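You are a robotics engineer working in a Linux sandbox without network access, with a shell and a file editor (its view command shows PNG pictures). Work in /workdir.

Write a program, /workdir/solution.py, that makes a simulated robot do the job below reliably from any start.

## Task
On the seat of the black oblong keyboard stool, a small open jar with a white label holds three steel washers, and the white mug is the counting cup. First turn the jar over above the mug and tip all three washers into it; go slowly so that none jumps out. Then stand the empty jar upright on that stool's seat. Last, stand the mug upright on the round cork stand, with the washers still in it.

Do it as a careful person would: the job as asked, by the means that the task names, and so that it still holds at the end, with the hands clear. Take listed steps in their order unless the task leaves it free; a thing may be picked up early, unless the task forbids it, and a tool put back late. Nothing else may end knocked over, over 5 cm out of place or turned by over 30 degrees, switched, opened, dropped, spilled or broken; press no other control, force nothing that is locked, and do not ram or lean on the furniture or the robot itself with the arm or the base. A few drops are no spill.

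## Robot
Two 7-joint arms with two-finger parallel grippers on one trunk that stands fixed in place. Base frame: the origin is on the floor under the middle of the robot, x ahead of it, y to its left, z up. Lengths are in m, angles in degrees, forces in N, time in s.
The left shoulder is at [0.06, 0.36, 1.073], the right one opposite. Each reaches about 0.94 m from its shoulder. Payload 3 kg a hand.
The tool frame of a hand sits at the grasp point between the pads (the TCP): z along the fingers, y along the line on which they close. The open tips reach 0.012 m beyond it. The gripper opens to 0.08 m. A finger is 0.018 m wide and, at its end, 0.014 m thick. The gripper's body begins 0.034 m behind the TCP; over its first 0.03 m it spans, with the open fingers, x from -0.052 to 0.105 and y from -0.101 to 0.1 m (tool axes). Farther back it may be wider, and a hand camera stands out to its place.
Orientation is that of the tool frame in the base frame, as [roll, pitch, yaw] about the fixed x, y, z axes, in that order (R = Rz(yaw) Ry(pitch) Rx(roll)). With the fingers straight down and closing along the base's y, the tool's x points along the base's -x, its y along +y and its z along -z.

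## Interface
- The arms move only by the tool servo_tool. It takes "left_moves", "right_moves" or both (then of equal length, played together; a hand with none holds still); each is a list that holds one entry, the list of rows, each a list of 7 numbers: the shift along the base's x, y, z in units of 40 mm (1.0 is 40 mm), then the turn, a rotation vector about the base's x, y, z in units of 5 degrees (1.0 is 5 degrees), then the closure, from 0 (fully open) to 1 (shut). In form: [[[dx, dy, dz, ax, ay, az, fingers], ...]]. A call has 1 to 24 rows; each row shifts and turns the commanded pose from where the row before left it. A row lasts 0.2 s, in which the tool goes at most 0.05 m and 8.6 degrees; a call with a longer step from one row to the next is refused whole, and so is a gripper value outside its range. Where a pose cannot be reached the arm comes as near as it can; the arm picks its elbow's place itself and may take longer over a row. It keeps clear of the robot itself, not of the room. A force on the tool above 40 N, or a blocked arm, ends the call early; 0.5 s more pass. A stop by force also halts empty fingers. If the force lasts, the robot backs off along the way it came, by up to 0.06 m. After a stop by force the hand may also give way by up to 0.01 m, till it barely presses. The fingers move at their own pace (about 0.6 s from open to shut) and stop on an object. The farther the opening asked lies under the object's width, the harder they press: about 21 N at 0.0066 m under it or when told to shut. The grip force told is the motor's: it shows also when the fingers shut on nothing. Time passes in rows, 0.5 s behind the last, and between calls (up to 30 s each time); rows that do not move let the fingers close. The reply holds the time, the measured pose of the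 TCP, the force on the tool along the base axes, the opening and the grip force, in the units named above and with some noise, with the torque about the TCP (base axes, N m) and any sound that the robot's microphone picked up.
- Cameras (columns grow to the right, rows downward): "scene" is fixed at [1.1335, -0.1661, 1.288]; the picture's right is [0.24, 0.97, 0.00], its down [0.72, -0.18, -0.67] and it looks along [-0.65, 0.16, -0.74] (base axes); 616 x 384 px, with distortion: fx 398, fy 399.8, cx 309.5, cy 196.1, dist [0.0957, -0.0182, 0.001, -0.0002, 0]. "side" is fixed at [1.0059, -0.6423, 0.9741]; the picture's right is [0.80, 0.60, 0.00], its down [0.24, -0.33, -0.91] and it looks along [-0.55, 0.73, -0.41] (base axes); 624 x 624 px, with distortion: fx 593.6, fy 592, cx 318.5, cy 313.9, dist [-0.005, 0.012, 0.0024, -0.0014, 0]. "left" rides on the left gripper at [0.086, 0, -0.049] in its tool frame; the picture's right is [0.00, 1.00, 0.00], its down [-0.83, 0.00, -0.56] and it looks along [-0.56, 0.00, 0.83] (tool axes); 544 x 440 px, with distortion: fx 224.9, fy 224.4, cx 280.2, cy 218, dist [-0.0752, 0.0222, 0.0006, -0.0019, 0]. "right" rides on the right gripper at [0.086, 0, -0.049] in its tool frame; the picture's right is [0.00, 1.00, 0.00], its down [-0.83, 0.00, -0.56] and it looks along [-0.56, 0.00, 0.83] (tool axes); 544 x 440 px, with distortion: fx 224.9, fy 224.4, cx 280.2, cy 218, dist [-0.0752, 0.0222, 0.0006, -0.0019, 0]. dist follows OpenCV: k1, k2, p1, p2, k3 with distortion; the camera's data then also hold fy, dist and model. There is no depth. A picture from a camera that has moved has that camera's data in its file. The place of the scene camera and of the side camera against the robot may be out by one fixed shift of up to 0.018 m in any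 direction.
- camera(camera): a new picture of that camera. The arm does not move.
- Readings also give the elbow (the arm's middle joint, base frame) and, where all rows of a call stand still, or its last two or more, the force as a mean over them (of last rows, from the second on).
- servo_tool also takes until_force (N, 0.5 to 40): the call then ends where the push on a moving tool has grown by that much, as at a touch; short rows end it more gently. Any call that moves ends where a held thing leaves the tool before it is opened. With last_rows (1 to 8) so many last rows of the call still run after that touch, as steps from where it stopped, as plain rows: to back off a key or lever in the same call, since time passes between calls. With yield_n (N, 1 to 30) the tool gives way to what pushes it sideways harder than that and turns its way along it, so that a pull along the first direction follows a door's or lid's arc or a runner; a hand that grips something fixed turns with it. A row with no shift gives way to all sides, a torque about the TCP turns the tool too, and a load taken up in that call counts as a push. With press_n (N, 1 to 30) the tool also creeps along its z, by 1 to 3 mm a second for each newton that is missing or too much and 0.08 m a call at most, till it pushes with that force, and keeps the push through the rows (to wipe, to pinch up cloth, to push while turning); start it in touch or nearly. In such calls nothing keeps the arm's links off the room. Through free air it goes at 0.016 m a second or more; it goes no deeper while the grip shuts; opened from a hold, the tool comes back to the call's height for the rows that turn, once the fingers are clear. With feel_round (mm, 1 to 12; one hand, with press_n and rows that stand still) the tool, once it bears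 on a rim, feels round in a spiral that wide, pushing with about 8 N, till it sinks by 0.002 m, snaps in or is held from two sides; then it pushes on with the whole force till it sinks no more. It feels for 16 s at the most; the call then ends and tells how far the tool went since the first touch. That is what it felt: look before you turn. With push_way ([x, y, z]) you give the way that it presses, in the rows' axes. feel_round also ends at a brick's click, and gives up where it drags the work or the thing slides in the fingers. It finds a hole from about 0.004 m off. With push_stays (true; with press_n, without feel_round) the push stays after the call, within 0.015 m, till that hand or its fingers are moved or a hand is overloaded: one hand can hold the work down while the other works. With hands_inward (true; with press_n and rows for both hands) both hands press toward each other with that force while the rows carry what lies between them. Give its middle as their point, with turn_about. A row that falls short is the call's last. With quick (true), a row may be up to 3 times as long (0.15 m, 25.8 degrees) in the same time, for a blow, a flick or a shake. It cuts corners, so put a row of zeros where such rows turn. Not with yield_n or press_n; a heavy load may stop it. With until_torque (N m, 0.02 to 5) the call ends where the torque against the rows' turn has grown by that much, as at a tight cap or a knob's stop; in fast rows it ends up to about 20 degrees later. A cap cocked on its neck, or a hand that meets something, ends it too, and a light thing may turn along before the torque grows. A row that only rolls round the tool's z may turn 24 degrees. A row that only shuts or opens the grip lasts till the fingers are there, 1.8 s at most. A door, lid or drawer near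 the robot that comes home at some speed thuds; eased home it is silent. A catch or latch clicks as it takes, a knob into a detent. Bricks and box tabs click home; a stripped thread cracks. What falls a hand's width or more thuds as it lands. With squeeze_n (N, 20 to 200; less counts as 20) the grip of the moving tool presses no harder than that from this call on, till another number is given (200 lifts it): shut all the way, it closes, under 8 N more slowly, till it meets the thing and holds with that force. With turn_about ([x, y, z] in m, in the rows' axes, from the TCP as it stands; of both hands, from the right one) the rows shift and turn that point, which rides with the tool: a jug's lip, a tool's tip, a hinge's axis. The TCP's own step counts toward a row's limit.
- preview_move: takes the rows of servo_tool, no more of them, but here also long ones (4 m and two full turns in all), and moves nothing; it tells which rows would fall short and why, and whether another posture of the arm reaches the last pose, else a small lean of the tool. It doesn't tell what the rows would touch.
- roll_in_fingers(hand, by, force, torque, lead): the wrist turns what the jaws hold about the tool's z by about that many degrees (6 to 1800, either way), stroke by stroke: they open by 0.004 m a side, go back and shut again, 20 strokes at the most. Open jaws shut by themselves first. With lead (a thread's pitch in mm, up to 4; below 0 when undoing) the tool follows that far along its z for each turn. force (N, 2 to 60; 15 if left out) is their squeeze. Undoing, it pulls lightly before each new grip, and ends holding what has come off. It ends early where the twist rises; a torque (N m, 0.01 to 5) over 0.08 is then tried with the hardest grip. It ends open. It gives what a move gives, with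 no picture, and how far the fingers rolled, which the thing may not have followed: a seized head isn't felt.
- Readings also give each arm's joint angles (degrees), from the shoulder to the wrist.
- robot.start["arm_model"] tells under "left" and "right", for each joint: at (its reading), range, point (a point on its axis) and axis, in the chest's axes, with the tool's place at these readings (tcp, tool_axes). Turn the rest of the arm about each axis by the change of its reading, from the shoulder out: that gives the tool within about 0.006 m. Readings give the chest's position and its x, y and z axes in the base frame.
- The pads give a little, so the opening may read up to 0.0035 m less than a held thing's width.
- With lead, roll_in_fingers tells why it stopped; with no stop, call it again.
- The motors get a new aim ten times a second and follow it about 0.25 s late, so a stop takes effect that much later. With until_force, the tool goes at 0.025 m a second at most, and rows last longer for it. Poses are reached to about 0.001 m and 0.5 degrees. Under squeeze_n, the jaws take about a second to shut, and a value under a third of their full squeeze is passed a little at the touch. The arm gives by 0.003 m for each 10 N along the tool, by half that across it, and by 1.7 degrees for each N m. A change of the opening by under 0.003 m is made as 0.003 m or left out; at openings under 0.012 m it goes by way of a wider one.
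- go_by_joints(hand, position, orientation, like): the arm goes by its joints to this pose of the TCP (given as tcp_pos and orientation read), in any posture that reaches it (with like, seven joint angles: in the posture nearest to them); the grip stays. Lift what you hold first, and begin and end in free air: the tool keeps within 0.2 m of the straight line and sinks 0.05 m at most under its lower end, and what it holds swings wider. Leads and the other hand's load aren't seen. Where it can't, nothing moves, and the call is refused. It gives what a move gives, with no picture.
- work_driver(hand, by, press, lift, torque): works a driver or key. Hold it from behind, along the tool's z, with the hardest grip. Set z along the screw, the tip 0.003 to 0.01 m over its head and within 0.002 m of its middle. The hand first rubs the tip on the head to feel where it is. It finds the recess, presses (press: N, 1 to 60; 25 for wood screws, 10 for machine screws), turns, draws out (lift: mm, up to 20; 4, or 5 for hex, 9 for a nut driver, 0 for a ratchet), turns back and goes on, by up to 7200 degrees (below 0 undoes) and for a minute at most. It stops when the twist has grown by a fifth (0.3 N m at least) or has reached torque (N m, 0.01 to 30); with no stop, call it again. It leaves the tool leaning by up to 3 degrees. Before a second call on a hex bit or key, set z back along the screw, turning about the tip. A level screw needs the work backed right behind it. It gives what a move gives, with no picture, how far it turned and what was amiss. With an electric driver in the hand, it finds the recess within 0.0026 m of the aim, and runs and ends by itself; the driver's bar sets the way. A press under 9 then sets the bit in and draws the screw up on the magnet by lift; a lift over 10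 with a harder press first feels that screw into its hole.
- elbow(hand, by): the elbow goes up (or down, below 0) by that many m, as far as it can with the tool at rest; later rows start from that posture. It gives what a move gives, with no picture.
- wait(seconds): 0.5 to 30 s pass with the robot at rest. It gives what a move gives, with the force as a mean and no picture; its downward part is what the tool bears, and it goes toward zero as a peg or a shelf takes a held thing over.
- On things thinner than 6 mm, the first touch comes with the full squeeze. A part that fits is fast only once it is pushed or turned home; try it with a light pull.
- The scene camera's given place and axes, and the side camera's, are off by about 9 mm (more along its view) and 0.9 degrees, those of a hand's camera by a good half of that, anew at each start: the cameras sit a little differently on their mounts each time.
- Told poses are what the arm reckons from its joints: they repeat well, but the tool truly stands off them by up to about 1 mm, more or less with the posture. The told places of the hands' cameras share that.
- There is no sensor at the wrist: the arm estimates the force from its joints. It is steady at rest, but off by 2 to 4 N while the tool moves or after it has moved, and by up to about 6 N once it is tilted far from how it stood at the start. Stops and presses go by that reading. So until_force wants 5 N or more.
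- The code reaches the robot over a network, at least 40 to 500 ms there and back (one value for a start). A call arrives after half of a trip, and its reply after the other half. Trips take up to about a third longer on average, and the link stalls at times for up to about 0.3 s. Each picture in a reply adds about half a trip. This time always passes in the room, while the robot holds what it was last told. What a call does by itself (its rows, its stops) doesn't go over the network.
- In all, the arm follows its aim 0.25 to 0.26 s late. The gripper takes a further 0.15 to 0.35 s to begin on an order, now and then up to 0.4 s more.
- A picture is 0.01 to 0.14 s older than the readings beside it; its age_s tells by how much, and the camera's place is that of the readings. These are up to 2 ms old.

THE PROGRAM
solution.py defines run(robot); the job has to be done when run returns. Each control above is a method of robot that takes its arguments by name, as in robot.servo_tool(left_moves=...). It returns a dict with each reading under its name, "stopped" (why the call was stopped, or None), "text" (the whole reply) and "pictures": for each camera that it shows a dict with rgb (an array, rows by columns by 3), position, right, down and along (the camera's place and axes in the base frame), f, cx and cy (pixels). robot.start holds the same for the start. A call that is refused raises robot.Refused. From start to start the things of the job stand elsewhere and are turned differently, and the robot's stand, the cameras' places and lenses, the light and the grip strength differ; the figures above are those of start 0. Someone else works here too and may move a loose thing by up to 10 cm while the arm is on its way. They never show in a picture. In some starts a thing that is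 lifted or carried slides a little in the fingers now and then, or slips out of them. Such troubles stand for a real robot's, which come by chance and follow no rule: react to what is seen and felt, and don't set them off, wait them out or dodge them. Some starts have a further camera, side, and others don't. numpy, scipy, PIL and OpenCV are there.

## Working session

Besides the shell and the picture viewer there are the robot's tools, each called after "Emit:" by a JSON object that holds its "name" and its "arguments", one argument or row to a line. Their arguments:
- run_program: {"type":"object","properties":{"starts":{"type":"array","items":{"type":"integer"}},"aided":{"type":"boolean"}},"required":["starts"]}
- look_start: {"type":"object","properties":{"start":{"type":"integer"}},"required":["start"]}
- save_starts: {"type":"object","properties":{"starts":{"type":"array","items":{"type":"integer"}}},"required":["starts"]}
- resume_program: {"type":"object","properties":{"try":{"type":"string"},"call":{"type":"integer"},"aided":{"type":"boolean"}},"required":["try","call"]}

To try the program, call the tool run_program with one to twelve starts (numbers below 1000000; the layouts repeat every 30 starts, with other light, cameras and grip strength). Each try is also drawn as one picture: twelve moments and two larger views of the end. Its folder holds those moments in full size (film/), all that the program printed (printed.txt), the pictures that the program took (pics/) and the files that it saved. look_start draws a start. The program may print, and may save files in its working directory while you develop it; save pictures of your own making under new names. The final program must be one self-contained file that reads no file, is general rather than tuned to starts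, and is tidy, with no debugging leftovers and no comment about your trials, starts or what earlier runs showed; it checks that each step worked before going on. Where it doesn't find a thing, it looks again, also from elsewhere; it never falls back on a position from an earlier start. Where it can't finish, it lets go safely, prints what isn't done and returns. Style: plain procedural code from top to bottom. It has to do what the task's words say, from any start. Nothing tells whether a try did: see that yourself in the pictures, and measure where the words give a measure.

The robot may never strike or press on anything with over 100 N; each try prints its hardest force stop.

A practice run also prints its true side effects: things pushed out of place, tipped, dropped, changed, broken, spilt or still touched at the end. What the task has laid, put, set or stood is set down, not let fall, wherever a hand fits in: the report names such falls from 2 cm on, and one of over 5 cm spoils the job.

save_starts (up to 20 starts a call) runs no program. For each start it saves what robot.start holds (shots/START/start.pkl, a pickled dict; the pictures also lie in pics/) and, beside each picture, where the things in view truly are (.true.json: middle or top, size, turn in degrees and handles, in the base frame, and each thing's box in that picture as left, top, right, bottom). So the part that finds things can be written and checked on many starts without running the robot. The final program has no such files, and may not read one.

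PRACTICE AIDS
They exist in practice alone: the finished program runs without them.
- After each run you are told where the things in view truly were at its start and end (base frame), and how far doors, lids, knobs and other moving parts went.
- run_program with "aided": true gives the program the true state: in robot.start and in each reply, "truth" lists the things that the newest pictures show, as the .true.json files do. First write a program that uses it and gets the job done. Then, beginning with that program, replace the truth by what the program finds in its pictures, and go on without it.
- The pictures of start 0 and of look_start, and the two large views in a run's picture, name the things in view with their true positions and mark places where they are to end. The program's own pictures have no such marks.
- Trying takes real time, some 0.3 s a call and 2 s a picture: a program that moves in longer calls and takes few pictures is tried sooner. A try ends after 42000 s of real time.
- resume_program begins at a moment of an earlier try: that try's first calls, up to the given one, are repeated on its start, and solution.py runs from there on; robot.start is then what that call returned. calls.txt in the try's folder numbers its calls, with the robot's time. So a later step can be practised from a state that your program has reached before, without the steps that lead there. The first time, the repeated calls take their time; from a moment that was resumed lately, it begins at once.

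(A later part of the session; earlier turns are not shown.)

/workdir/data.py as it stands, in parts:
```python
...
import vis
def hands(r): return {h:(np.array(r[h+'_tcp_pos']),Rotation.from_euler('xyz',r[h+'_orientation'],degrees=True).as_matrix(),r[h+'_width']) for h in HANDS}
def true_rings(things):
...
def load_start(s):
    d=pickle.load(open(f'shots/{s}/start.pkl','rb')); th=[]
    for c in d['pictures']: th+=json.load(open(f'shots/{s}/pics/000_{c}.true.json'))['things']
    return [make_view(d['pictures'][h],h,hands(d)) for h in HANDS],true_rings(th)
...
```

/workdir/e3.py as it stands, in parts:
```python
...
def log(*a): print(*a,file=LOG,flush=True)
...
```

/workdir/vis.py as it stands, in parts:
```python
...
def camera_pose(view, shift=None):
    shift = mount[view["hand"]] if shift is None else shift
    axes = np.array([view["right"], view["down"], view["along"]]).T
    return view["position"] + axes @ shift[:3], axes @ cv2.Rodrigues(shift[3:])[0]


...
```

View /workdir/v/m.png

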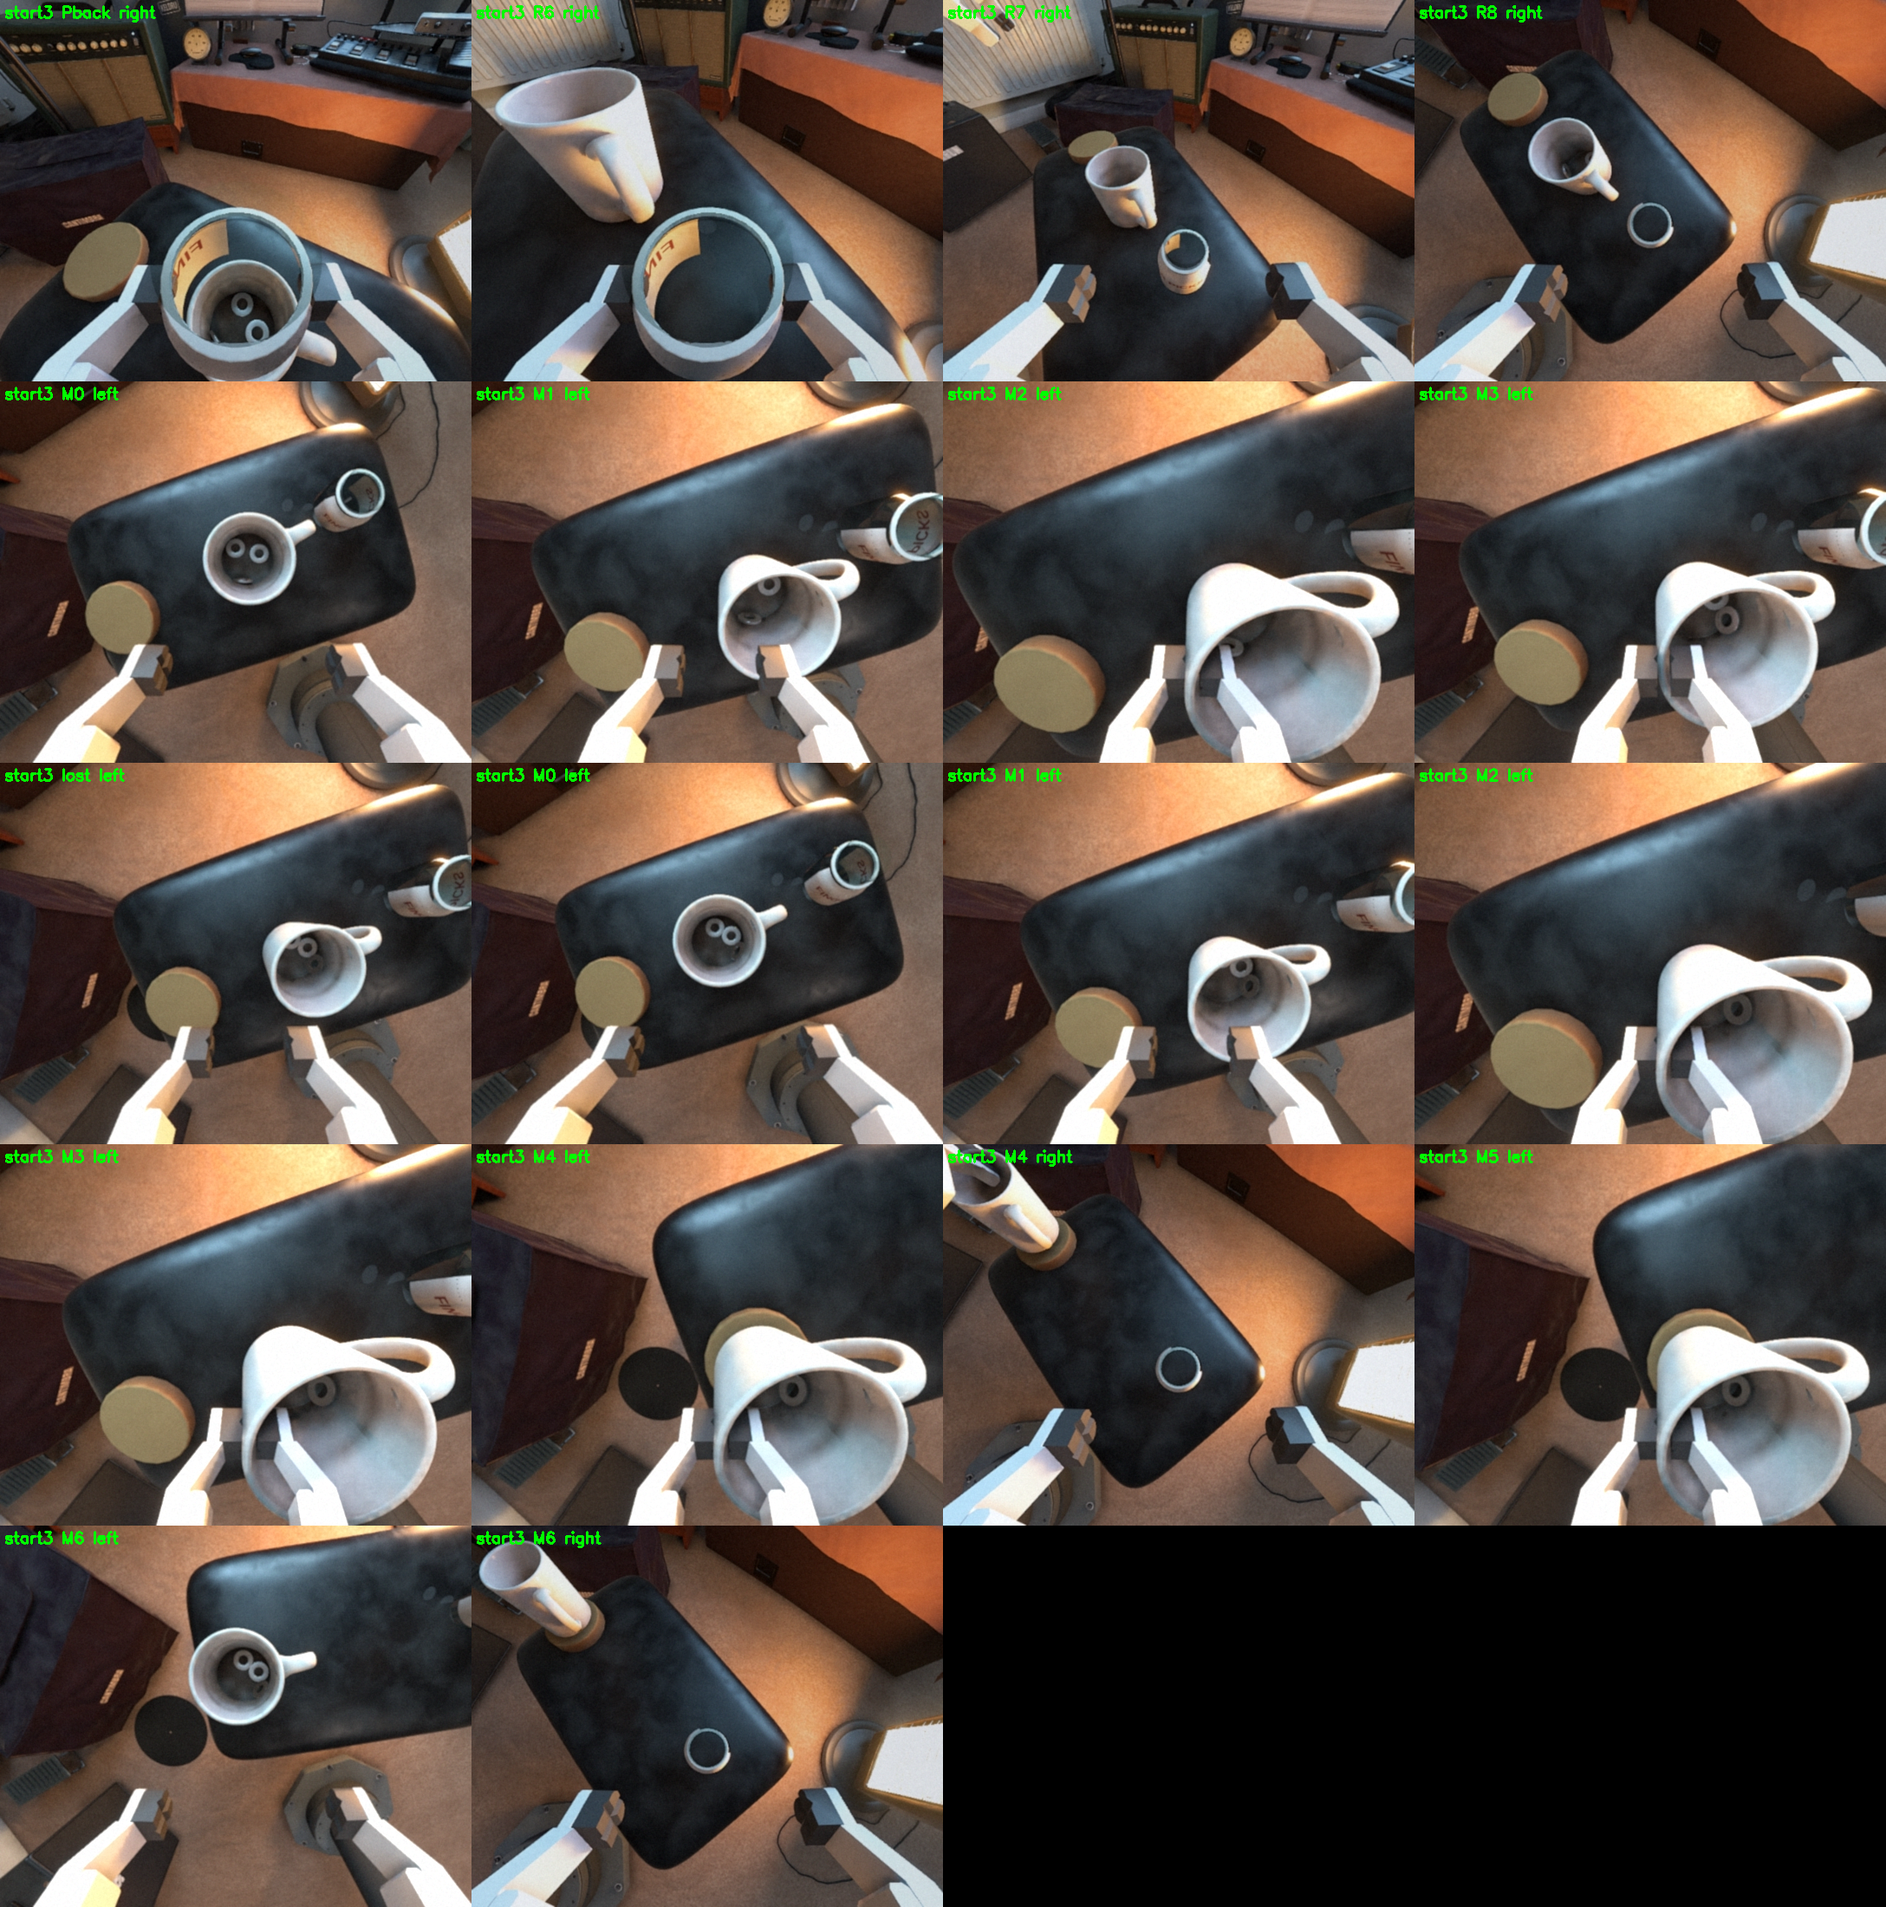

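```bash
mkdir -p /workdir/src && cd /workdir/src && cat > a_model.py <<'EOF'
"""Tips the washers from the jar into the mug, stands the jar on the seat and the mug on the cork stand.

The hand cameras follow three circles of known size: the mug's rim, the white ring on the jar's neck and
the top of the stand. The right hand handles the jar, the left hand the mug, and the free hand watches.
A pose is a pair (position, rotation matrix). A thing's pose has its origin in the middle of its circle,
z along its axis and, for the mug, x toward the handle.
"""
import cv2
import numpy as np
from scipy.optimize import least_squares
from scipy.spatial.transform import Rotation

UP = np.array([0.0, 0.0, 1.0])
HANDS = ("left", "right")
CAMERA = np.array([0.086, 0.0, -0.049])
POSTURE = {"left": [20, 50, 0, 90, 0, 0, -165], "right": [6, 70, 7, 76, 121, 30, 9]}
GAZE = {"left": (-25, 65), "right": (40, 45)}

# Each circle's radius, half its thickness and its height over the thing's foot.
RING = {"mug": (0.0379, 0.0021, 0.095), "jar": (0.0229, 0.0017, 0.0695), "stand": (0.0495, 0.0, 0.02),
        "washer": (0.0088, 0.003, 0.003)}
# Each thing's outline, as heights over its foot and the radii there.
SHAPE = {"mug": ([0, 0.097], [0.04, 0.04]), "jar": ([0, 0.056, 0.072, 0.086], [0.029, 0.029, 0.0255, 0.023]),
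         "stand": ([0, 0.02], [0.05, 0.05])}
HANDLE = ((0.04, 0.077), (-0.008, 0.008), (-0.08, -0.007))
MOUTH_RADIUS, MOUTH_HEIGHT = 0.0205, 0.0165

# The pour: the hand's roll and pitch, and how far the jar's lip stays beside and before the mug's axis.
POUR = np.array([(0, 16, 0.125, 0.0), (45, 16, 0.075, 0.0), (90, 16, 0.015, 0.0), (105, 15, 0.008, 0.0),
                 (120, 13, 0.007, 0.003), (135, 10, 0.007, 0.007), (150, 8, 0.006, 0.009), (165, 5, 0.004, 0.009)])
JAR_GRIP_HEIGHT = 0.046
OPEN, AJAR, SHUT = 0.0, 0.55, 1.0

now = {}      # the newest readings
aim = {}      # hand: commanded pose
closure = {}  # hand: commanded closure
mount = {}    # hand: shift and turn of its camera against the told place
place = {}    # thing: pose where it was last seen standing
held = {}     # hand: (thing, its pose in the tool frame)
spots = []    # poses in which the jar can stand on the seat


# ---------------------------------------------------------------- geometry

def unit(v):
    return v / (np.linalg.norm(v, axis=-1, keepdims=True) + 1e-12)


def level(v):
    return unit(v * [1, 1, 0])


def heading(degrees):
    return np.array([np.cos(np.radians(degrees)), np.sin(np.radians(degrees)), 0.0])


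def turn_onto(a, b):
    normal = np.cross(a, b)
    return Rotation.from_rotvec(unit(normal) * np.arctan2(np.linalg.norm(normal), a @ b)).as_matrix()


def facing(azimuth, pitch, roll=0.0):
    """The tool's rotation with the fingers toward azimuth, pitched down, and the camera on top at roll 0."""
    z = heading(azimuth) * np.cos(np.radians(pitch)) - UP * np.sin(np.radians(pitch))
    y = heading(azimuth - 90)
    return np.column_stack([np.cross(y, z), y, z]) @ Rotation.from_euler("z", roll, degrees=True).as_matrix()


def compose(a, b):
    return a[0] + a[1] @ b[0], a[1] @ b[1]


def inverse(pose):
    return -pose[1].T @ pose[0], pose[1].T


def shifted(pose, by):
    return pose[0] + by, pose[1]


def placed(pose, points):
    return pose[0] + points @ pose[1].T


def distance(a, b):
    return np.linalg.norm(a[0] - b[0])


def lean(pose):
    return np.degrees(np.arccos(np.clip(pose[1][2, 2], -1, 1)))


def between(start, poses, step, turn):
    """Poses along straight legs through the given ones, at most step (m) and turn (degrees) apart."""
    result = []
    for end in poses:
        rotation = Rotation.from_matrix(end[1] @ start[1].T).as_rotvec()
        count = int(np.ceil(max(distance(start, end) / step, np.degrees(np.linalg.norm(rotation)) / turn, 1e-9)))
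        for share in np.arange(1, count + 1) / count:
            result.append((start[0] + share * (end[0] - start[0]),
                           Rotation.from_rotvec(share * rotation).as_matrix() @ start[1]))
        start = end
    return result


def circle(radius, count):
    angle = np.arange(count) * 2 * np.pi / count
    return radius * np.column_stack([np.cos(angle), np.sin(angle), np.zeros(count)])


def box_points(box, step):
    ticks = [np.linspace(a, b, int(np.ceil(abs(b - a) / step)) + 1) for a, b in box]
    grid = np.stack(np.meshgrid(*ticks, indexing="ij"), -1)
    outside = np.ones(grid.shape[:3], bool)
    outside[1:-1, 1:-1, 1:-1] = False
    return grid[outside]


def hand_parts(width, step):
    """Points on the fingers, the palm and then the other parts of a hand, in the tool frame."""
    boxes = []
    for side in (1, -1):
        boxes.append(((-0.009, 0.009), (side * width / 2, side * (width / 2 + 0.015)), (-0.01, 0.012)))
        boxes.append(((-0.0105, 0.0105), (side * (width / 2 + 0.003), side * (width / 2 + 0.027)), (-0.034, -0.012)))
    boxes += [((-0.023, 0.023), (-0.101, 0.101), (-0.064, -0.034)), ((-0.032, 0.032), (-0.104, 0.104), (-0.125, -0.064)),
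              ((-0.052, -0.02), (-0.02, 0.02), (-0.08, -0.038)), ((-0.046, 0.046), (-0.046, 0.046), (-0.25, -0.1)),
              ((0.068, 0.105), (-0.016, 0.016), (-0.075, -0.034)), ((0.03, 0.07), (-0.008, 0.008), (-0.1, -0.06))]
    return [box_points(box, step) for box in boxes]


def hand_points(width):
    return np.vstack(hand_parts(width, 0.009))


def thing_parts(thing):
    heights, radii = SHAPE[thing]
    body = np.vstack([circle(np.interp(h, heights, radii), 32) + UP * (h - RING[thing][2])
                      for h in np.linspace(0, heights[-1], 13)])
    return [body, box_points(HANDLE, 0.008)] if thing == "mug" else [body]


def thing_points(thing, pose):
    return placed(pose, np.vstack(thing_parts(thing)))


def foot(thing, pose):
    return pose[0] - RING[thing][2] * pose[1][:, 2]


def gap(points, things, hollow=False):
    """The least distance from the points to these standing things."""
    least = 1.0
    for thing in set(things) & set(place):
        local = placed(inverse(place[thing]), points)
        heights, radii = SHAPE[thing]
        radial = np.hypot(local[:, 0], local[:, 1]) - radii[0]
        if hollow and thing == "mug":
            radial = np.abs(radial + RING["mug"][1]) - RING["mug"][1]
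        over = local[:, 2] + RING[thing][2] - heights[-1]
        least = min(least, np.hypot(np.maximum(radial, 0), np.maximum(over, 0)).min())
        if thing == "mug":
            low, high = np.array(HANDLE).T
            least = min(least, np.linalg.norm(local - np.clip(local, low, high), axis=1).min())
    return least


def clearance(points, poses, things, hollow=False):
    """The least gap of tool-frame points on their way through the poses."""
    way = poses[:1] + between(poses[0], poses[1:], 0.012, 6)
    return gap(np.vstack([placed(pose, points) for pose in way]), things, hollow)


EOF
cat > b_vision.py <<'EOF'
# ---------------------------------------------------------------- pictures

def tool_pose(hand):
    return (np.array(now[hand + "_tcp_pos"]),
            Rotation.from_euler("xyz", now[hand + "_orientation"], degrees=True).as_matrix())


def camera_pose(view):
    axes = np.array([view["right"], view["down"], view["along"]]).T
    error = mount[view["hand"]]
    return view["position"] + axes @ error[:3], axes @ cv2.Rodrigues(error[3:])[0]


def project(view, points):
    eye, axes = camera_pose(view)
    local = (points - eye) @ axes
    depth = np.maximum(local[..., 2], 1e-4)
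    x, y = np.clip(local[..., 0] / depth, -3, 3), np.clip(local[..., 1] / depth, -3, 3)
    k1, k2, p1, p2, k3 = view.get("dist", np.zeros(5))
    r2 = x * x + y * y
    k = 1 + r2 * (k1 + r2 * (k2 + r2 * k3))
    u = view["f"] * (x * k + 2 * p1 * x * y + p2 * (r2 + 2 * x * x)) + view["cx"]
    v = view.get("fy", view["f"]) * (y * k + p1 * (r2 + 2 * y * y) + 2 * p2 * x * y) + view["cy"]
    return np.stack([u, v], -1)


def sample(image, pixels):
    return cv2.remap(image, pixels.astype(np.float32), None, cv2.INTER_LINEAR, borderMode=cv2.BORDER_CONSTANT)


def unhidden(view, parts):
    """A mask of the picture without these convex parts."""
    eye, axes = camera_pose(view)
    mask = np.ones(view["light"].shape, np.float32)
    for points in parts:
        ahead = points[unit(points - eye) @ axes[:, 2] > 0.35]
        if len(ahead) > 2:
            cv2.fillConvexPoly(mask, cv2.convexHull(project(view, ahead).astype(np.int32)), 0)
    return cv2.erode(mask, np.ones((9, 9)), borderValue=0)


def make_view(picture, hand):
    view = dict(picture, hand=hand)
    rgb = picture["rgb"].astype(np.float32)
    soft = cv2.GaussianBlur(rgb, (0, 0), 0.8)
    view["light"] = np.log(cv2.GaussianBlur(rgb.mean(2), (0, 0), 0.6) + 40)
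    view["cork"] = 2 * np.log((soft[..., 1] + 25) / (soft[..., 2] + 25)) + 0.5 * view["light"]
    parts = []
    for other in HANDS:
        own = hand_parts(now[other + "_width"], 0.012)[:5 if other == hand else None]
        parts += [placed(tool_pose(other), points) for points in own]
    view["free"] = unhidden(view, parts)
    return view


def look(robot, hand, at=None):
    """A new view, in which the hands and any held thing but the one looked at are masked."""
    view = make_view(robot.camera(camera=hand)["pictures"][hand], hand)
    for other, (thing, in_hand) in held.items():
        if thing != at:
            pose = compose(tool_pose(other), in_hand)
            view["free"] *= unhidden(view, [placed(pose, points) for points in thing_parts(thing)])
    return view


def square(centre, reach, step=0.002):
    x, y = np.mgrid[-reach:reach:step, -reach:reach:step]
    return centre + np.stack([x, y, 0 * x], -1)


def ring_scores(view, thing, grid):
    """For each point of a level grid, how well the picture's edges fit the thing's circle there (up to 1)."""
    radius, half, _ = RING[thing]
    step = grid[1, 0, 0] - grid[0, 0, 0]
    pixels = project(view, grid)
    plan = sample(view["cork" if thing == "stand" else "light"], pixels)
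    free = (sample(view["free"], pixels) > 0.99).astype(np.float32)
    gx, gy = np.gradient(cv2.GaussianBlur(plan, (0, 0), 0.6))
    weight = free / (np.hypot(gx, gy) + 0.05)
    cells = int((radius + 0.008) / step)
    dx, dy = np.mgrid[-cells:cells + 1, -cells:cells + 1] * step + 1e-9
    r = np.hypot(dx, dy)
    inner, outer = (np.exp(-0.5 * ((r - radius - side * (half + 0.0006)) / 0.0012) ** 2) for side in (-1, 1))
    kernel = -outer if thing == "stand" else inner - outer
    kernel /= np.abs(kernel).sum()
    seen, along_x, along_y = (cv2.filter2D(image, -1, part.astype(np.float32), borderType=cv2.BORDER_CONSTANT)
                              for image, part in ((free, np.abs(kernel)), (gx * weight, kernel * dx / r),
                                                  (gy * weight, kernel * dy / r)))
    return (along_x + along_y) / np.maximum(seen, 0.7)


def peaks(score, grid, count):
    score, found = score.copy(), []
    for _ in range(count):
        found.append(grid.reshape(-1, 3)[score.argmax()])
        score[np.linalg.norm(grid - found[-1], axis=-1) < 0.015] = -1
    return found


def outline(view, thing, pose):
    """Points on the edges that a circle shows, the way to their dark side, and which of them are clear."""
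    radius, half, height = RING[thing]
    axis, out = pose[1][:, 2], circle(1.0, 72) @ pose[1].T
    points = pose[0] + radius * out
    ray = unit(points - camera_pose(view)[0])
    far = np.sum(out * ray, 1) > 0
    across = unit(np.cross(np.cross(axis, out), ray))
    across *= np.sign(np.sum(across * out, 1, keepdims=True))
    if thing == "stand":
        return points - np.outer(~far, axis) * height, across, np.ones(72, bool)
    clear = np.r_[far, ~far] if thing == "mug" else np.ones(144, bool)
    return np.r_[points + half * across, points - half * across], np.r_[across, -across], clear


def find_edges(view, thing, pose, reach):
    """The bright-to-dark edges within reach (pixels) of the circle's outline."""
    points, dark_side, clear = outline(view, thing, pose)
    pixels = project(view, points)
    normal = unit(project(view, points + 1e-4 * dark_side) - pixels)
    offsets = np.arange(-reach - 1, reach + 1.01, 0.25)
    lines = pixels[:, None] + offsets[:, None] * normal[:, None]
    profile = np.exp(sample(view["cork" if thing == "stand" else "light"], lines))
    fall = (profile[:, :-4] - profile[:, 4:]) / profile.mean(1, keepdims=True)
    offsets, rows = offsets[2:-2], np.arange(len(pixels))
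    best = np.argmax(fall * np.exp(-0.5 * (offsets / reach) ** 2), 1)
    for _ in range(2):
        best = np.clip(best, 1, len(offsets) - 2)
        best += np.argmax(fall[rows[:, None], best[:, None] + [-1, 0, 1]], 1) - 1
    clear = clear & (sample(view["free"], lines).min(1) > 0.99)
    strength = np.maximum(fall[rows, best], 0)
    found = clear & (strength > 0.025) & (np.abs(offsets[best]) < reach + 0.3)
    return {"view": view, "thing": thing, "pixels": pixels + offsets[best, None] * normal, "normal": normal,
            "weight": found * strength / (strength + 0.05), "clear": clear}


def edge_errors(edges, pose):
    pixels = project(edges["view"], outline(edges["view"], edges["thing"], pose)[0])
    return np.sum((pixels - edges["pixels"]) * edges["normal"], 1)


def misfit(edges, pose, scale=0.6):
    """Weighted edge errors, in which those far beyond scale (pixels) count little."""
    errors = edge_errors(edges, pose)
    return edges["weight"] * errors / np.sqrt(np.hypot(1, errors / scale) + 0.25 * (errors / scale) ** 2)


def varied(pose, x):
    return pose[0] + x[:3], pose[1] @ cv2.Rodrigues(np.r_[x[3:], 0.0])[0]


def fit_ring(view, thing, guess, slack=0.005, sway=0.05):
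    """Fits the circle near a guess that is good to about slack (m) and sway (radians).

    Returns its pose and how much of its outline the picture bears out (up to 1)."""
    sigma, x = np.array([slack] * 3 + [sway] * 2), np.zeros(5)
    millimetre = 0.001 * view["f"] / np.linalg.norm(guess[0] - camera_pose(view)[0])
    for reach in np.array([4, 2.5, 1.5]) * max(1, 0.7 * millimetre):
        edges = find_edges(view, thing, varied(guess, x), reach)
        x = least_squares(lambda y: np.r_[misfit(edges, varied(guess, y)), y / sigma], x,
                          x_scale=sigma, max_nfev=8).x
    pose = varied(guess, x)
    fits = np.abs(edge_errors(edges, pose)) < max(0.9, 0.45 * millimetre)
    least = 70 if thing == "jar" else 35
    return pose, np.sum(fits * np.minimum(edges["weight"] / 0.6, 1)) / max(edges["clear"].sum(), least)


def find(view, thing, reach=0.13):
    """The pose of an upright thing at or around its last place, or None."""
    last = place[thing]
    pose, support = fit_ring(view, thing, last, slack=0.003)
    if support < 0.7:
        grid = square(last[0], reach + RING[thing][0])
        score = ring_scores(view, thing, grid) * (np.linalg.norm(grid - last[0], axis=-1) < reach)
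        fits = [fit_ring(view, thing, (centre, last[1])) for centre in peaks(score, grid, 3)]
        pose, support = max(fits + [(pose, support)], key=lambda fit: fit[1])
    return pose if support > 0.55 and lean(pose) < 15 else None


def find_in_hand(view, hand):
    """The held thing's pose in the tool frame, sought along the way it would slide, or None."""
    thing, in_hand = held[hand]
    last = compose(tool_pose(hand), in_hand)
    guesses = [shifted(last, slide * last[1][:, 2]) for slide in np.arange(-0.036, 0.02, 0.002)]
    guesses.sort(key=lambda guess: -find_edges(view, thing, guess, 2)["weight"].mean())
    pose, support = max((fit_ring(view, thing, guess, slack=0.003, sway=0.08) for guess in [last] + guesses[:3]),
                        key=lambda fit: fit[1])
    return compose(inverse(tool_pose(hand)), pose) if support > 0.45 else None


def with_handle(view, pose):
    """The mug's pose, turned about its axis till x points at the bright bar of the handle."""
    arc = np.array([(0.048, 0, -0.011), (0.054, 0, -0.011), (0.06, 0, -0.014), (0.066, 0, -0.02), (0.07, 0, -0.03)])
    poses = [(pose[0], pose[1] @ cv2.Rodrigues(UP * angle)[0]) for angle in np.radians(np.arange(0, 360, 3))]
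    middle, one_side, other_side = (
        sample(view["light"], project(view, np.array([placed(turned, arc + [0, side, 0]) for turned in poses])))
        for side in (0, 0.012, -0.012))
    contrast = (middle - np.maximum(one_side, other_side)).mean(1)
    return poses[np.argmax(contrast + np.roll(contrast, 1) + np.roll(contrast, -1))]


def rough_places(views):
    """Searches the space before the robot for the three circles, standing at one common height."""
    best_total, best = 0, {}
    for seat in np.arange(0.38, 0.58, 0.012):
        total, found = 0, {}
        for thing in SHAPE:
            grid = square(np.array([0.65, 0, seat + RING[thing][2]]), 0.45)[50:-50]
            score = sum(cv2.dilate(ring_scores(view, thing, grid), np.ones((9, 9))) for view in views)
            score = cv2.GaussianBlur(score, (0, 0), 1.5)
            total += score.max()
            if score.max() > (1.0 if thing == "stand" else 0.7):
                found[thing] = (peaks(score, grid, 1)[0], np.eye(3))
        if total > best_total:
            best_total, best = total, found
    return best


def calibrate(views):
    """Fits the mounts of both hand cameras and the poses of the things to all views together."""
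    sightings = []
    for thing in list(place):
        seen = [(view, find(view, thing)) for view in views]
        seen = [(view, pose) for view, pose in seen if pose]
        if seen:
            place[thing] = seen[-1][1]
            sightings += [find_edges(view, thing, pose, 1.5) for view, pose in seen
                          if distance(pose, place[thing]) < 0.03]
    guesses = dict(place)
    sigma = np.r_[np.tile([0.005] * 3 + [0.009] * 3, 2), np.tile([0.03] * 3 + [0.1] * 2, len(guesses))]

    def cost(x, scale):
        mount.update(zip(HANDS, x[:12].reshape(2, 6)))
        for thing, part in zip(guesses, x[12:].reshape(-1, 5)):
            place[thing] = varied(guesses[thing], part)
        return np.concatenate([x / sigma] + [misfit(edges, place[edges["thing"]], scale) for edges in sightings])

    x = np.zeros(len(sigma))
    for scale in (5.0, 0.6):
        x = least_squares(cost, x, x_scale=sigma, max_nfev=10, args=(scale,)).x
    cost(x, 0.6)


def bottom_contrast(view, pose):
    """How far the brightest patch of the jar's bottom, seen through its mouth, stands out from the rest."""
    eye = placed(inverse(pose), camera_pose(view)[0])
    points = square(UP * (0.007 - RING["jar"][2]), 0.024, 0.001).reshape(-1, 3)
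    points = points[np.hypot(points[:, 0], points[:, 1]) < 0.023]
    for height in (0.0, MOUTH_HEIGHT):
        crossing = points + (eye - points) * (height - points[:, 2:]) / (eye[2] - points[:, 2:])
        points = points[np.hypot(crossing[:, 0], crossing[:, 1]) < MOUTH_RADIUS - 0.0015]
    if len(points) < 300:
        return None
    dark, bright = np.percentile(sample(view["light"], project(view, placed(pose, points))[None]), [40, 97])
    return bright - dark


def washer_score(view, centre, reach):
    """How well the best place within reach of the centre, at its height, looks like a washer."""
    grid = square(centre, reach + 0.02, 0.001)
    return ring_scores(view, "washer", grid)[np.linalg.norm(grid - centre, axis=-1) < reach].max()


EOF
cd /workdir && cat > ev.py <<'EOF'
import pickle,json,glob,numpy as np,os,sys,time
exec(open('/workdir/src/a_model.py').read()+open('/workdir/src/b_vision.py').read())
np.set_printoptions(precision=1,suppress=True,linewidth=220)
def true_rings(things):
    T={}
    for t in things:
        c=np.array(t.get('centre',[0,0,0.]))
        if t['name']=='small jar': T['jar']=c+[0.0018,0,RING['jar'][2]-0.043]
        if t['name']=='cork record stand': T['stand']=c+[0,0,0.01]
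        if t['name']=='mug':
            T['mug']=c-0.0168*heading(t['yaw'])+[0,0,RING['mug'][2]-0.0475]; T['yaw']=t['yaw']
    return T
def reset():
    for d in (now,aim,closure,place,held): d.clear()
    for h in HANDS: mount[h]=np.zeros(6)
def load_start(s):
    d=pickle.load(open(f'shots/{s}/start.pkl','rb')); th=[]; reset(); now.update(d)
    for c in d['pictures']: th+=json.load(open(f'shots/{s}/pics/000_{c}.true.json'))['things']
    return [make_view(d['pictures'][h],h) for h in HANDS],true_rings(th)
def load_run(run):
    V=[]; reset()
    for r in pickle.load(open(f'runs/{run}/shots.pkl','rb')):
        now.update(r)
        for c,p in r['pictures'].items():
            if c in HANDS:
                v=make_view(p,c); v['tag']=r['tag']; v['T']=true_rings(r.get('truth',[])); v['r']=r; V.append(v)
    return V
def draw(v,items,scale=1):
    im=cv2.resize(v['rgb'][...,::-1],None,fx=scale,fy=scale,interpolation=cv2.INTER_CUBIC)
    for kind,pose in items:
        P,_,u=outline(v,kind,pose)
        for p in project(v,P[u]): cv2.circle(im,(int((p[0]+.5)*scale),int((p[1]+.5)*scale)),1,(0,255,0),-1)
    return im
EOF
cat > t6.py <<'EOF'
from ev import *
for s in (0,3,5,7,8,9):
    V=load_run(f'008_start{s}'); T={}
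    for v in V[:6]: T={**v['T'],**T}
    t0=time.time(); place.update(rough_places(V[:2])); t1=time.time(); calibrate(V[:6])
    print(s,'%.1f %.1fs'%(t1-t0,time.time()-t1),*[f'{k} {(place[k][0]-T[k])*1000} {np.degrees(place[k][1][:2,2])}' for k in place])
    P0=dict(place)
    for v in V[2:]:
        now.update(v['r']); out=[]
        for k in SHAPE:
            if k not in v['T']: continue
            held.clear()
            if (k=='jar' and v['tag'] in('R5','P0','Pback','R6')) or (k=='mug' and v['tag'] in('M2','M3','M4','M5') and v['hand']=='left'):
                if v['tag'] in('R5','M2'): IN=compose(inverse(GP),P0[k]) if k=='jar' else compose(inverse(tool_pose('left')),LM)
                held[v['hand']]=(k,IN); r=find_in_hand(v,v['hand'])
                if r: p=compose(tool_pose(v['hand']),r); sup=fit_ring(v,k,p)[1]; out.append(f"HELD {k} {(p[0]-v['T'][k])*1000} rel {r[0]*1000} ax {np.degrees(r[1][:,2])} {sup:.2f}"+(f" bc {bottom_contrast(v,p)}" if k=='jar' else ''))
                else: out.append(f'HELD {k} none')
                continue
            if v['tag'][0]=='P' or v['tag']=='L4': continue
            if v['tag']=='R4': GP=tool_pose('right')
            if k=='mug' and v['tag']in('M4','M6'): place[k]=(v['T'][k],P0[k][1])
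            p=find(v,k); place.update(P0)
            if p:
                o=f"{k} {(p[0]-v['T'][k])*1000} {fit_ring(v,k,p)[1]:.2f}"
                if k=='mug':
                    LM=p; x=with_handle(v,p)[1][:,0]; o+=' h%.0f'%(np.degrees(np.arctan2(x[1],x[0]))-v['T']['yaw'])
                    if v['tag'] in('L2','M0','M6'): o+=' w%.2f'%washer_score(v,foot(k,p)+UP*0.009,0.026)
                if k=='jar':
                    b=bottom_contrast(v,p)
                    if b: o+=' bc%.2f'%b
                out.append(o)
            else: out.append(k+' none')
        if s in(0,3,7): print('  ',v['tag'],v['hand'][0],' | '.join(out))
EOF
python3 t6.py
```

```text
0 2.4 1.7s mug [1.3 0.4 1.2] [ 1.1 -0.6] jar [0.3 0.7 0.4] [ 3.3 -0.6] stand [1.  1.5 1.6] [0.4 4.6]
   L1 l mug [1.4 0.2 1.1] 0.97 h2 | jar [0.3 0.8 0.6] 1.00 | stand [1.6 1.6 1.3] 1.00
   L2 l mug [0.9 0.5 0.9] 0.99 h-1 w0.13 | jar [0.4 0.9 1.1] 0.97 bc1.04 | stand [1.1 1.7 1.6] 0.97
   L3 l mug [0.8 0.9 1.3] 0.98 h-61 | jar none | stand [0.7 1.3 1. ] 1.00
   R1 r mug [1.3 0.3 1.4] 1.00 h2 | jar [0.2 0.8 1.8] 0.89 bc1.05 | stand [0.6 1.2 1.6] 1.00
   R2 r mug [ 1.3 -0.3  1. ] 0.99 h2 | jar [ 0.3 -0.1  0.8] 0.85 | stand [0.5 0.4 2.1] 0.67
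   R3 r mug [ 1.6 -0.5  1.1] 0.87 h2 | jar [ 0.8 -0.2  0.3] 0.86 | stand none
   R4 r mug [ 1.6 -0.5  1. ] 0.90 h5 | jar [ 1.  -0.2 -0.1] 0.79 bc1.04 | stand none
   R5 r mug [ 1.  -0.4  1.5] 0.99 h170 | HELD jar [ 0.9  0.  -1. ] rel [23.7  2.  -0.2] ax [ 55.4   3.7 -14.1] 0.61 bc 0.9803493022918701 | stand [0.1 1.1 1.4] 0.71
   L4 l 
   P0 r HELD jar [-0.1 -1.7  1. ] rel [25.5  1.5 -1.5] ax [ 55.2   2.  -15.1] 0.55 bc 0.6913191223144537
   P90 r 
   P90 l 
   P165 r 
   Pback r HELD jar [-0.3 -1.1 -0.2] rel [23.9  2.  -0.3] ax [ 55.7   2.6 -13.1] 0.55 bc 0.4606313705444336
   R6 r mug [2.1 0.6 0.7] 0.87 h5 | HELD jar [1.  0.1 0.1] rel [24.2  2.6 -0.3] ax [ 55.7   3.7 -12.9] 0.82 bc 0.1544095277786255 | stand none
   R7 r mug [1.2 0.1 1.4] 0.98 h2 | jar [-0.1  0.6  0.2] 0.89 | stand [ 0.1  8.8 -1.6] 0.69
   R8 r mug [1.6 0.2 1.5] 1.00 h2 | jar [0.2 0.8 1.3] 0.83 bc0.07 | stand [0.9 0.9 1.4] 0.96
   M0 l mug [ 1.1 -0.1  0.9] 0.99 h2 w0.65 | jar [-0.2  0.8 -0.2] 0.91 | stand [1.5 0.7 0.5] 1.00
   M1 l mug [0.8 0.4 0.9] 0.97 h2 | jar [ 0.1  1.1 -0.2] 0.86 | stand [0.7 0.3 1.4] 0.99
   M2 l HELD mug [1.1 0.4 1. ] rel [  5.8  35.9 -10.9] ax [ 22.5  -0.1 -52.7] 0.95 | jar none | stand [0.6 1.9 0.2] 1.00
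   M3 l HELD mug [ 0.7 -0.7  1.1] rel [  5.5  36.1 -10.3] ax [ 22.5   1.2 -52.7] 0.95 | jar [-0.2  1.3 -0.1] 0.74 | stand [0.8 1.6 0.2] 0.98
   M4 l HELD mug [ 0.4 -0.9  0.8] rel [ 4.7 36.2 -9.9] ax [ 22.6   1.  -52.6] 0.94 | jar none | stand [0.8 0.3 1.2] 0.63
   M4 r mug none | jar [0.2 0.9 1.1] 0.83 bc0.08 | stand [1.1 0.7 1.5] 0.72
   M5 l HELD mug [ 1.6 -0.7  1.2] rel [  5.4  36.1 -10.3] ax [ 22.6   0.8 -52.7] 0.94 | jar none | stand [1.1 1.3 1.4] 0.63
   M6 l mug [ 1.   3.  -1.9] 1.00 h-1 w0.66 | jar none | stand none
   M6 r mug [1.2 1.  0.8] 0.90 h146 w0.19 | jar [0.1 0.9 1. ] 0.83 bc0.07 | stand [0.9 0.8 1.2] 0.72
3 2.3 2.3s mug [ 1.6 -0.8  1.6] [ 0.5 -0.6] jar [ 0.7 -0.3  0.9] [ 3.2 -1. ] stand [ 1.5 -0.7  1.8] [0.9 5. ]
   L1 l mug [ 1.9 -1.1  1.9] 0.98 h2 | jar [ 0.9 -0.2  1.1] 0.97 | stand [ 1.7 -0.8  2.8] 1.00
   L2 l mug [ 1.3 -0.7  1.6] 1.00 h-1 w0.14 | jar [ 0.8 -0.1  1. ] 0.92 bc1.06 | stand [ 2.  -0.6  1.9] 0.83
   L3 l mug [ 1.4 -0.4  1.6] 0.92 h53 | jar none | stand [ 1.1 -0.7  2.3] 1.00
   R1 r mug [ 1.6 -0.9  1.8] 1.00 h-1 | jar [ 0.7 -0.3  2.7] 0.87 bc1.05 | stand [ 1.1 -0.4  1.4] 0.99
   R2 r mug [ 1.3 -0.9  1.4] 0.99 h2 | jar [ 0.9 -0.   0.5] 0.79 | stand [ 1.1  7.7 -2. ] 0.67
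   R3 r mug [ 1.7 -1.1  0.8] 0.90 h2 | jar [ 1.3 -0.5 -0.3] 0.80 | stand none
   R4 r mug [ 1.8 -1.2  0.7] 0.92 h5 | jar [ 1.  -0.9  0. ] 0.65 bc1.06 | stand none
   R5 r mug [ 1.6 -1.3  1.8] 0.96 h179 | HELD jar [ 0.9 -0.7  1.5] rel [26.6  2.  -1. ] ax [ 55.4   1.7 -14.4] 0.54 bc 0.9593066978454585 | stand [0.6 0.6 1.2] 0.72
   L4 l 
   P0 r HELD jar [ 0.3 -2.5  0.5] rel [24.4  2.4 -0.9] ax [ 55.6   2.  -13.8] 0.55 bc 0.7769819545745849
   P90 r 
   P90 l 
   P165 r 
   Pback r HELD jar [ 0.4 -2.2 -0.2] rel [25.1  3.3 -0.9] ax [ 55.5   2.4 -14.1] 0.59 bc 0.6719309282302861
   R6 r mug [ 2.1 -0.8  0.9] 0.87 h5 | HELD jar [ 0.3 -1.   0.1] rel [24.2  2.  -0.5] ax [ 55.6   2.  -13.7] 0.81 bc 0.19323621749877962 | stand none
   R7 r mug [ 1.3 -1.4  1.6] 0.99 h2 | jar [ 0.  -1.1  0.6] 0.88 | stand [0.4 0.2 1.6] 0.72
   R8 r mug [ 2.  -1.2  1.7] 1.00 h2 | jar [ 0.5 -1.1  2.1] 0.81 bc0.08 | stand [ 1.2 -0.2  1. ] 0.99
   M0 l mug [ 1.4 -0.8  1. ] 0.98 h2 w0.75 | jar [ 0.1 -0.7  1.1] 0.93 | stand [ 2.  -0.6  0.9] 0.98
   M1 l mug [ 1.8 -0.9  1. ] 0.96 h2 | jar [ 0.9 -0.4  1.6] 0.90 | stand [ 1.9 -1.   1.1] 0.99
   M2 l HELD mug [ 1.4 -0.9  0.8] rel [  7.1  36.9 -10.4] ax [ 22.6   0.5 -52.6] 0.93 | jar none | stand [ 1.  -0.2  0.1] 1.00
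   M3 l HELD mug [ 1.5 -3.8  0.3] rel [ 0.5 37.7  6.8] ax [ 24.9   1.3 -51.6] 0.95 | jar none | stand [ 1.6 -0.3  0.6] 0.98
   lost l mug [ 2.4 -0.7  1.5] 0.93 h2 | jar [ 0.5 -0.6  2.2] 0.96 | stand [ 2.2 -1.1  1.5] 1.00
   M0 l mug [ 2.2 -0.3  1.5] 0.99 h-1 w0.67 | jar [0.2 0.5 2.2] 0.91 | stand [ 2.2 -0.6  1. ] 1.00
   M1 l mug [ 2.6 -0.5  1.2] 0.91 h269 | jar none | stand [ 1.8 -1.1  1.2] 0.98
   M2 l HELD mug [ 1.4 -0.7  1.3] rel [  7.6  36.5 -10.8] ax [ 22.9   0.7 -52.5] 0.94 | jar none | stand [ 1.  -0.4  0.8] 0.98
   M3 l HELD mug [ 0.7 -2.4  0.9] rel [  7.5  36.7 -10.2] ax [ 22.9   1.2 -52.5] 0.92 | jar none | stand [ 1.7 -0.5  0.4] 0.99
   M4 l HELD mug [ 1.4 -1.6  0.9] rel [  7.6  36.4 -10.3] ax [ 22.9   1.2 -52.5] 0.93 | jar none | stand [ 1.5 -0.9  1.6] 0.66
   M4 r mug none | jar [ 0.5 -1.1  2.5] 0.82 bc0.08 | stand [ 0.9 -0.3  1. ] 0.63
   M5 l HELD mug [ 1.6 -2.7  1.3] rel [  7.3  37.7 -10.3] ax [ 22.9   1.2 -52.5] 0.93 | jar none | stand [ 1.7 -1.3  2. ] 0.64
   M6 l mug [ 1.7  2.  -1.1] 0.97 h0 w0.68 | jar none | stand none
   M6 r mug [1.7 0.8 0.6] 0.90 h147 w0.20 | jar [ 0.4 -1.1  2.3] 0.83 bc0.09 | stand [ 1.  -0.4  1. ] 0.66
5 2.3 2.6s mug [ 1.5 -1.1  1.1] [ 0.9 -0.7] jar [ 0.3 -0.4  1.7] [ 2.9 -0.5] stand [ 2.1 -0.8  0.9] [1.6 5.2]
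7 2.3 2.5s mug [ 0.1  0.1 -1.2] [ 1.1 -1.2] jar [-0.2 -0.2 -2.5] [ 3.3 -0.1] stand [-0.9  1.2 -1.4] [1.4 4.8]
   L1 l mug [ 0.3  0.3 -1. ] 0.97 h2 | jar [-0.2  0.3 -1.9] 1.00 | stand [-1.1  1.1 -0.7] 1.00
   L2 l mug [-0.1  0.1 -0.7] 0.98 h2 w0.15 | jar [-0.3  0.2 -1.3] 0.95 bc1.08 | stand [-0.7  1.4 -1.3] 0.77
   L3 l mug [ 0.8  0.6 -1. ] 1.00 h53 | jar none | stand [-0.9  1.1 -0.5] 1.00
   R1 r mug [-0.1 -0.5 -0.3] 1.00 h2 | jar [-0.1 -0.2  0.7] 0.89 bc1.08 | stand [-0.6  1.3 -1.6] 1.00
   R2 r mug [-0.6 -0.2 -1.2] 0.98 h2 | jar [-0.7 -0.1 -1.7] 0.82 | stand [ 1.2  9.2 -5. ] 0.67
   R3 r mug [-1.5 -0.4 -1.4] 0.91 h2 | jar [-1.4 -0.1 -2.4] 0.87 | stand none
   R4 r mug [-1.6 -0.8 -1.6] 0.90 h5 | jar [-1.4 -0.4 -2.5] 0.76 bc1.01 | stand none
   R5 r mug [-0.4 -1.  -1. ] 0.97 h173 | HELD jar [-1.7 -1.  -2.8] rel [20.6  0.3 -2.3] ax [ 55.3   2.8 -14.8] 0.61 bc 0.9517550468444824 | stand [ 0.   1.6 -1.7] 0.77
   L4 l 
   P0 r HELD jar [-2.7  0.1 -2.6] rel [21.3 -0.7 -1.1] ax [ 55.5   1.1 -14.1] 0.65 bc 0.6187795400619507
   P90 r 
   P90 l 
   P165 r 
   Pback r HELD jar [-2.   0.3 -2.6] rel [16.  -0.8  2. ] ax [ 56.    0.6 -12. ] 0.61 bc 0.42189377784728865
   R6 r mug [-1.5 -0.1 -1.9] 0.85 h131 | HELD jar [-1.6  0.5 -2.5] rel [16.  -1.1  2. ] ax [ 56.1   1.2 -11.6] 0.78 bc 0.16664201736450135 | stand none
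   R7 r mug [-0.4 -0.3 -1.6] 0.99 h2 | jar [-0.9 -0.4 -2. ] 0.88 | stand [-0.3  1.7 -1.2] 0.78
   R8 r mug [-0.9 -0.6 -0.5] 1.00 h2 | jar [-0.8 -0.6  1.1] 0.83 bc0.07 | stand [-1.5  1.8 -2. ] 0.99
   M0 l mug [ 0.4  0.2 -1.2] 0.99 h2 w0.76 | jar [-0.1  0.5 -1.3] 0.92 | stand [-0.5  1.5 -2.2] 1.00
   M1 l mug [ 0.2  0.1 -1.2] 0.98 h2 | jar [ 0.2  0.3 -1.5] 0.86 | stand [-1.2  1.  -1.6] 0.99
   M2 l HELD mug [ 1.  -0.3 -1.2] rel [ 5.6 37.5 -8.7] ax [ 23.2   0.4 -52.4] 0.97 | jar none | stand [-1.2  2.  -2.7] 1.00
   M3 l HELD mug [ 0.1 -1.5 -1. ] rel [ 5.5 37.5 -8.7] ax [ 23.    1.  -52.5] 0.96 | jar [-0.2 -0.7 -2.3] 0.77 | stand [-1.1  1.7 -2.4] 0.99
   M4 l HELD mug [-0.6 -2.7 -1.8] rel [-0.3 37.9  7.4] ax [ 24.3   1.7 -51.9] 0.97 | jar none | stand none
   M4 r mug [-1.6 -1.2 -2. ] 0.95 h170 | jar [-0.8 -0.5  0.4] 0.83 bc0.08 | stand none
   M5 l HELD mug [ 0.6 -6.6 -0.5] rel [-0.4 37.8 11.5] ax [ 23.9   1.4 -52.1] 0.99 | jar none | stand none
   M6 l mug none | jar none | stand none
   M6 r mug none | jar [-0.8 -0.5  1. ] 0.83 bc0.09 | stand none
8 2.2 2.8s mug [-0.3 -2.3  5.8] [ 1.2 -0.6] jar [-1.3 -1.5  6.1] [ 3.4 -1.1] stand [ 0.1 -1.8  5.2] [0.5 5. ]
9 2.3 1.8s mug [ 1.7  0.  -3.1] [ 0.9 -0.6] jar [ 1.1 -0.4 -4. ] [3.3 0.2] stand [ 1.8  1.4 -3.5] [0.9 5.1]
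```

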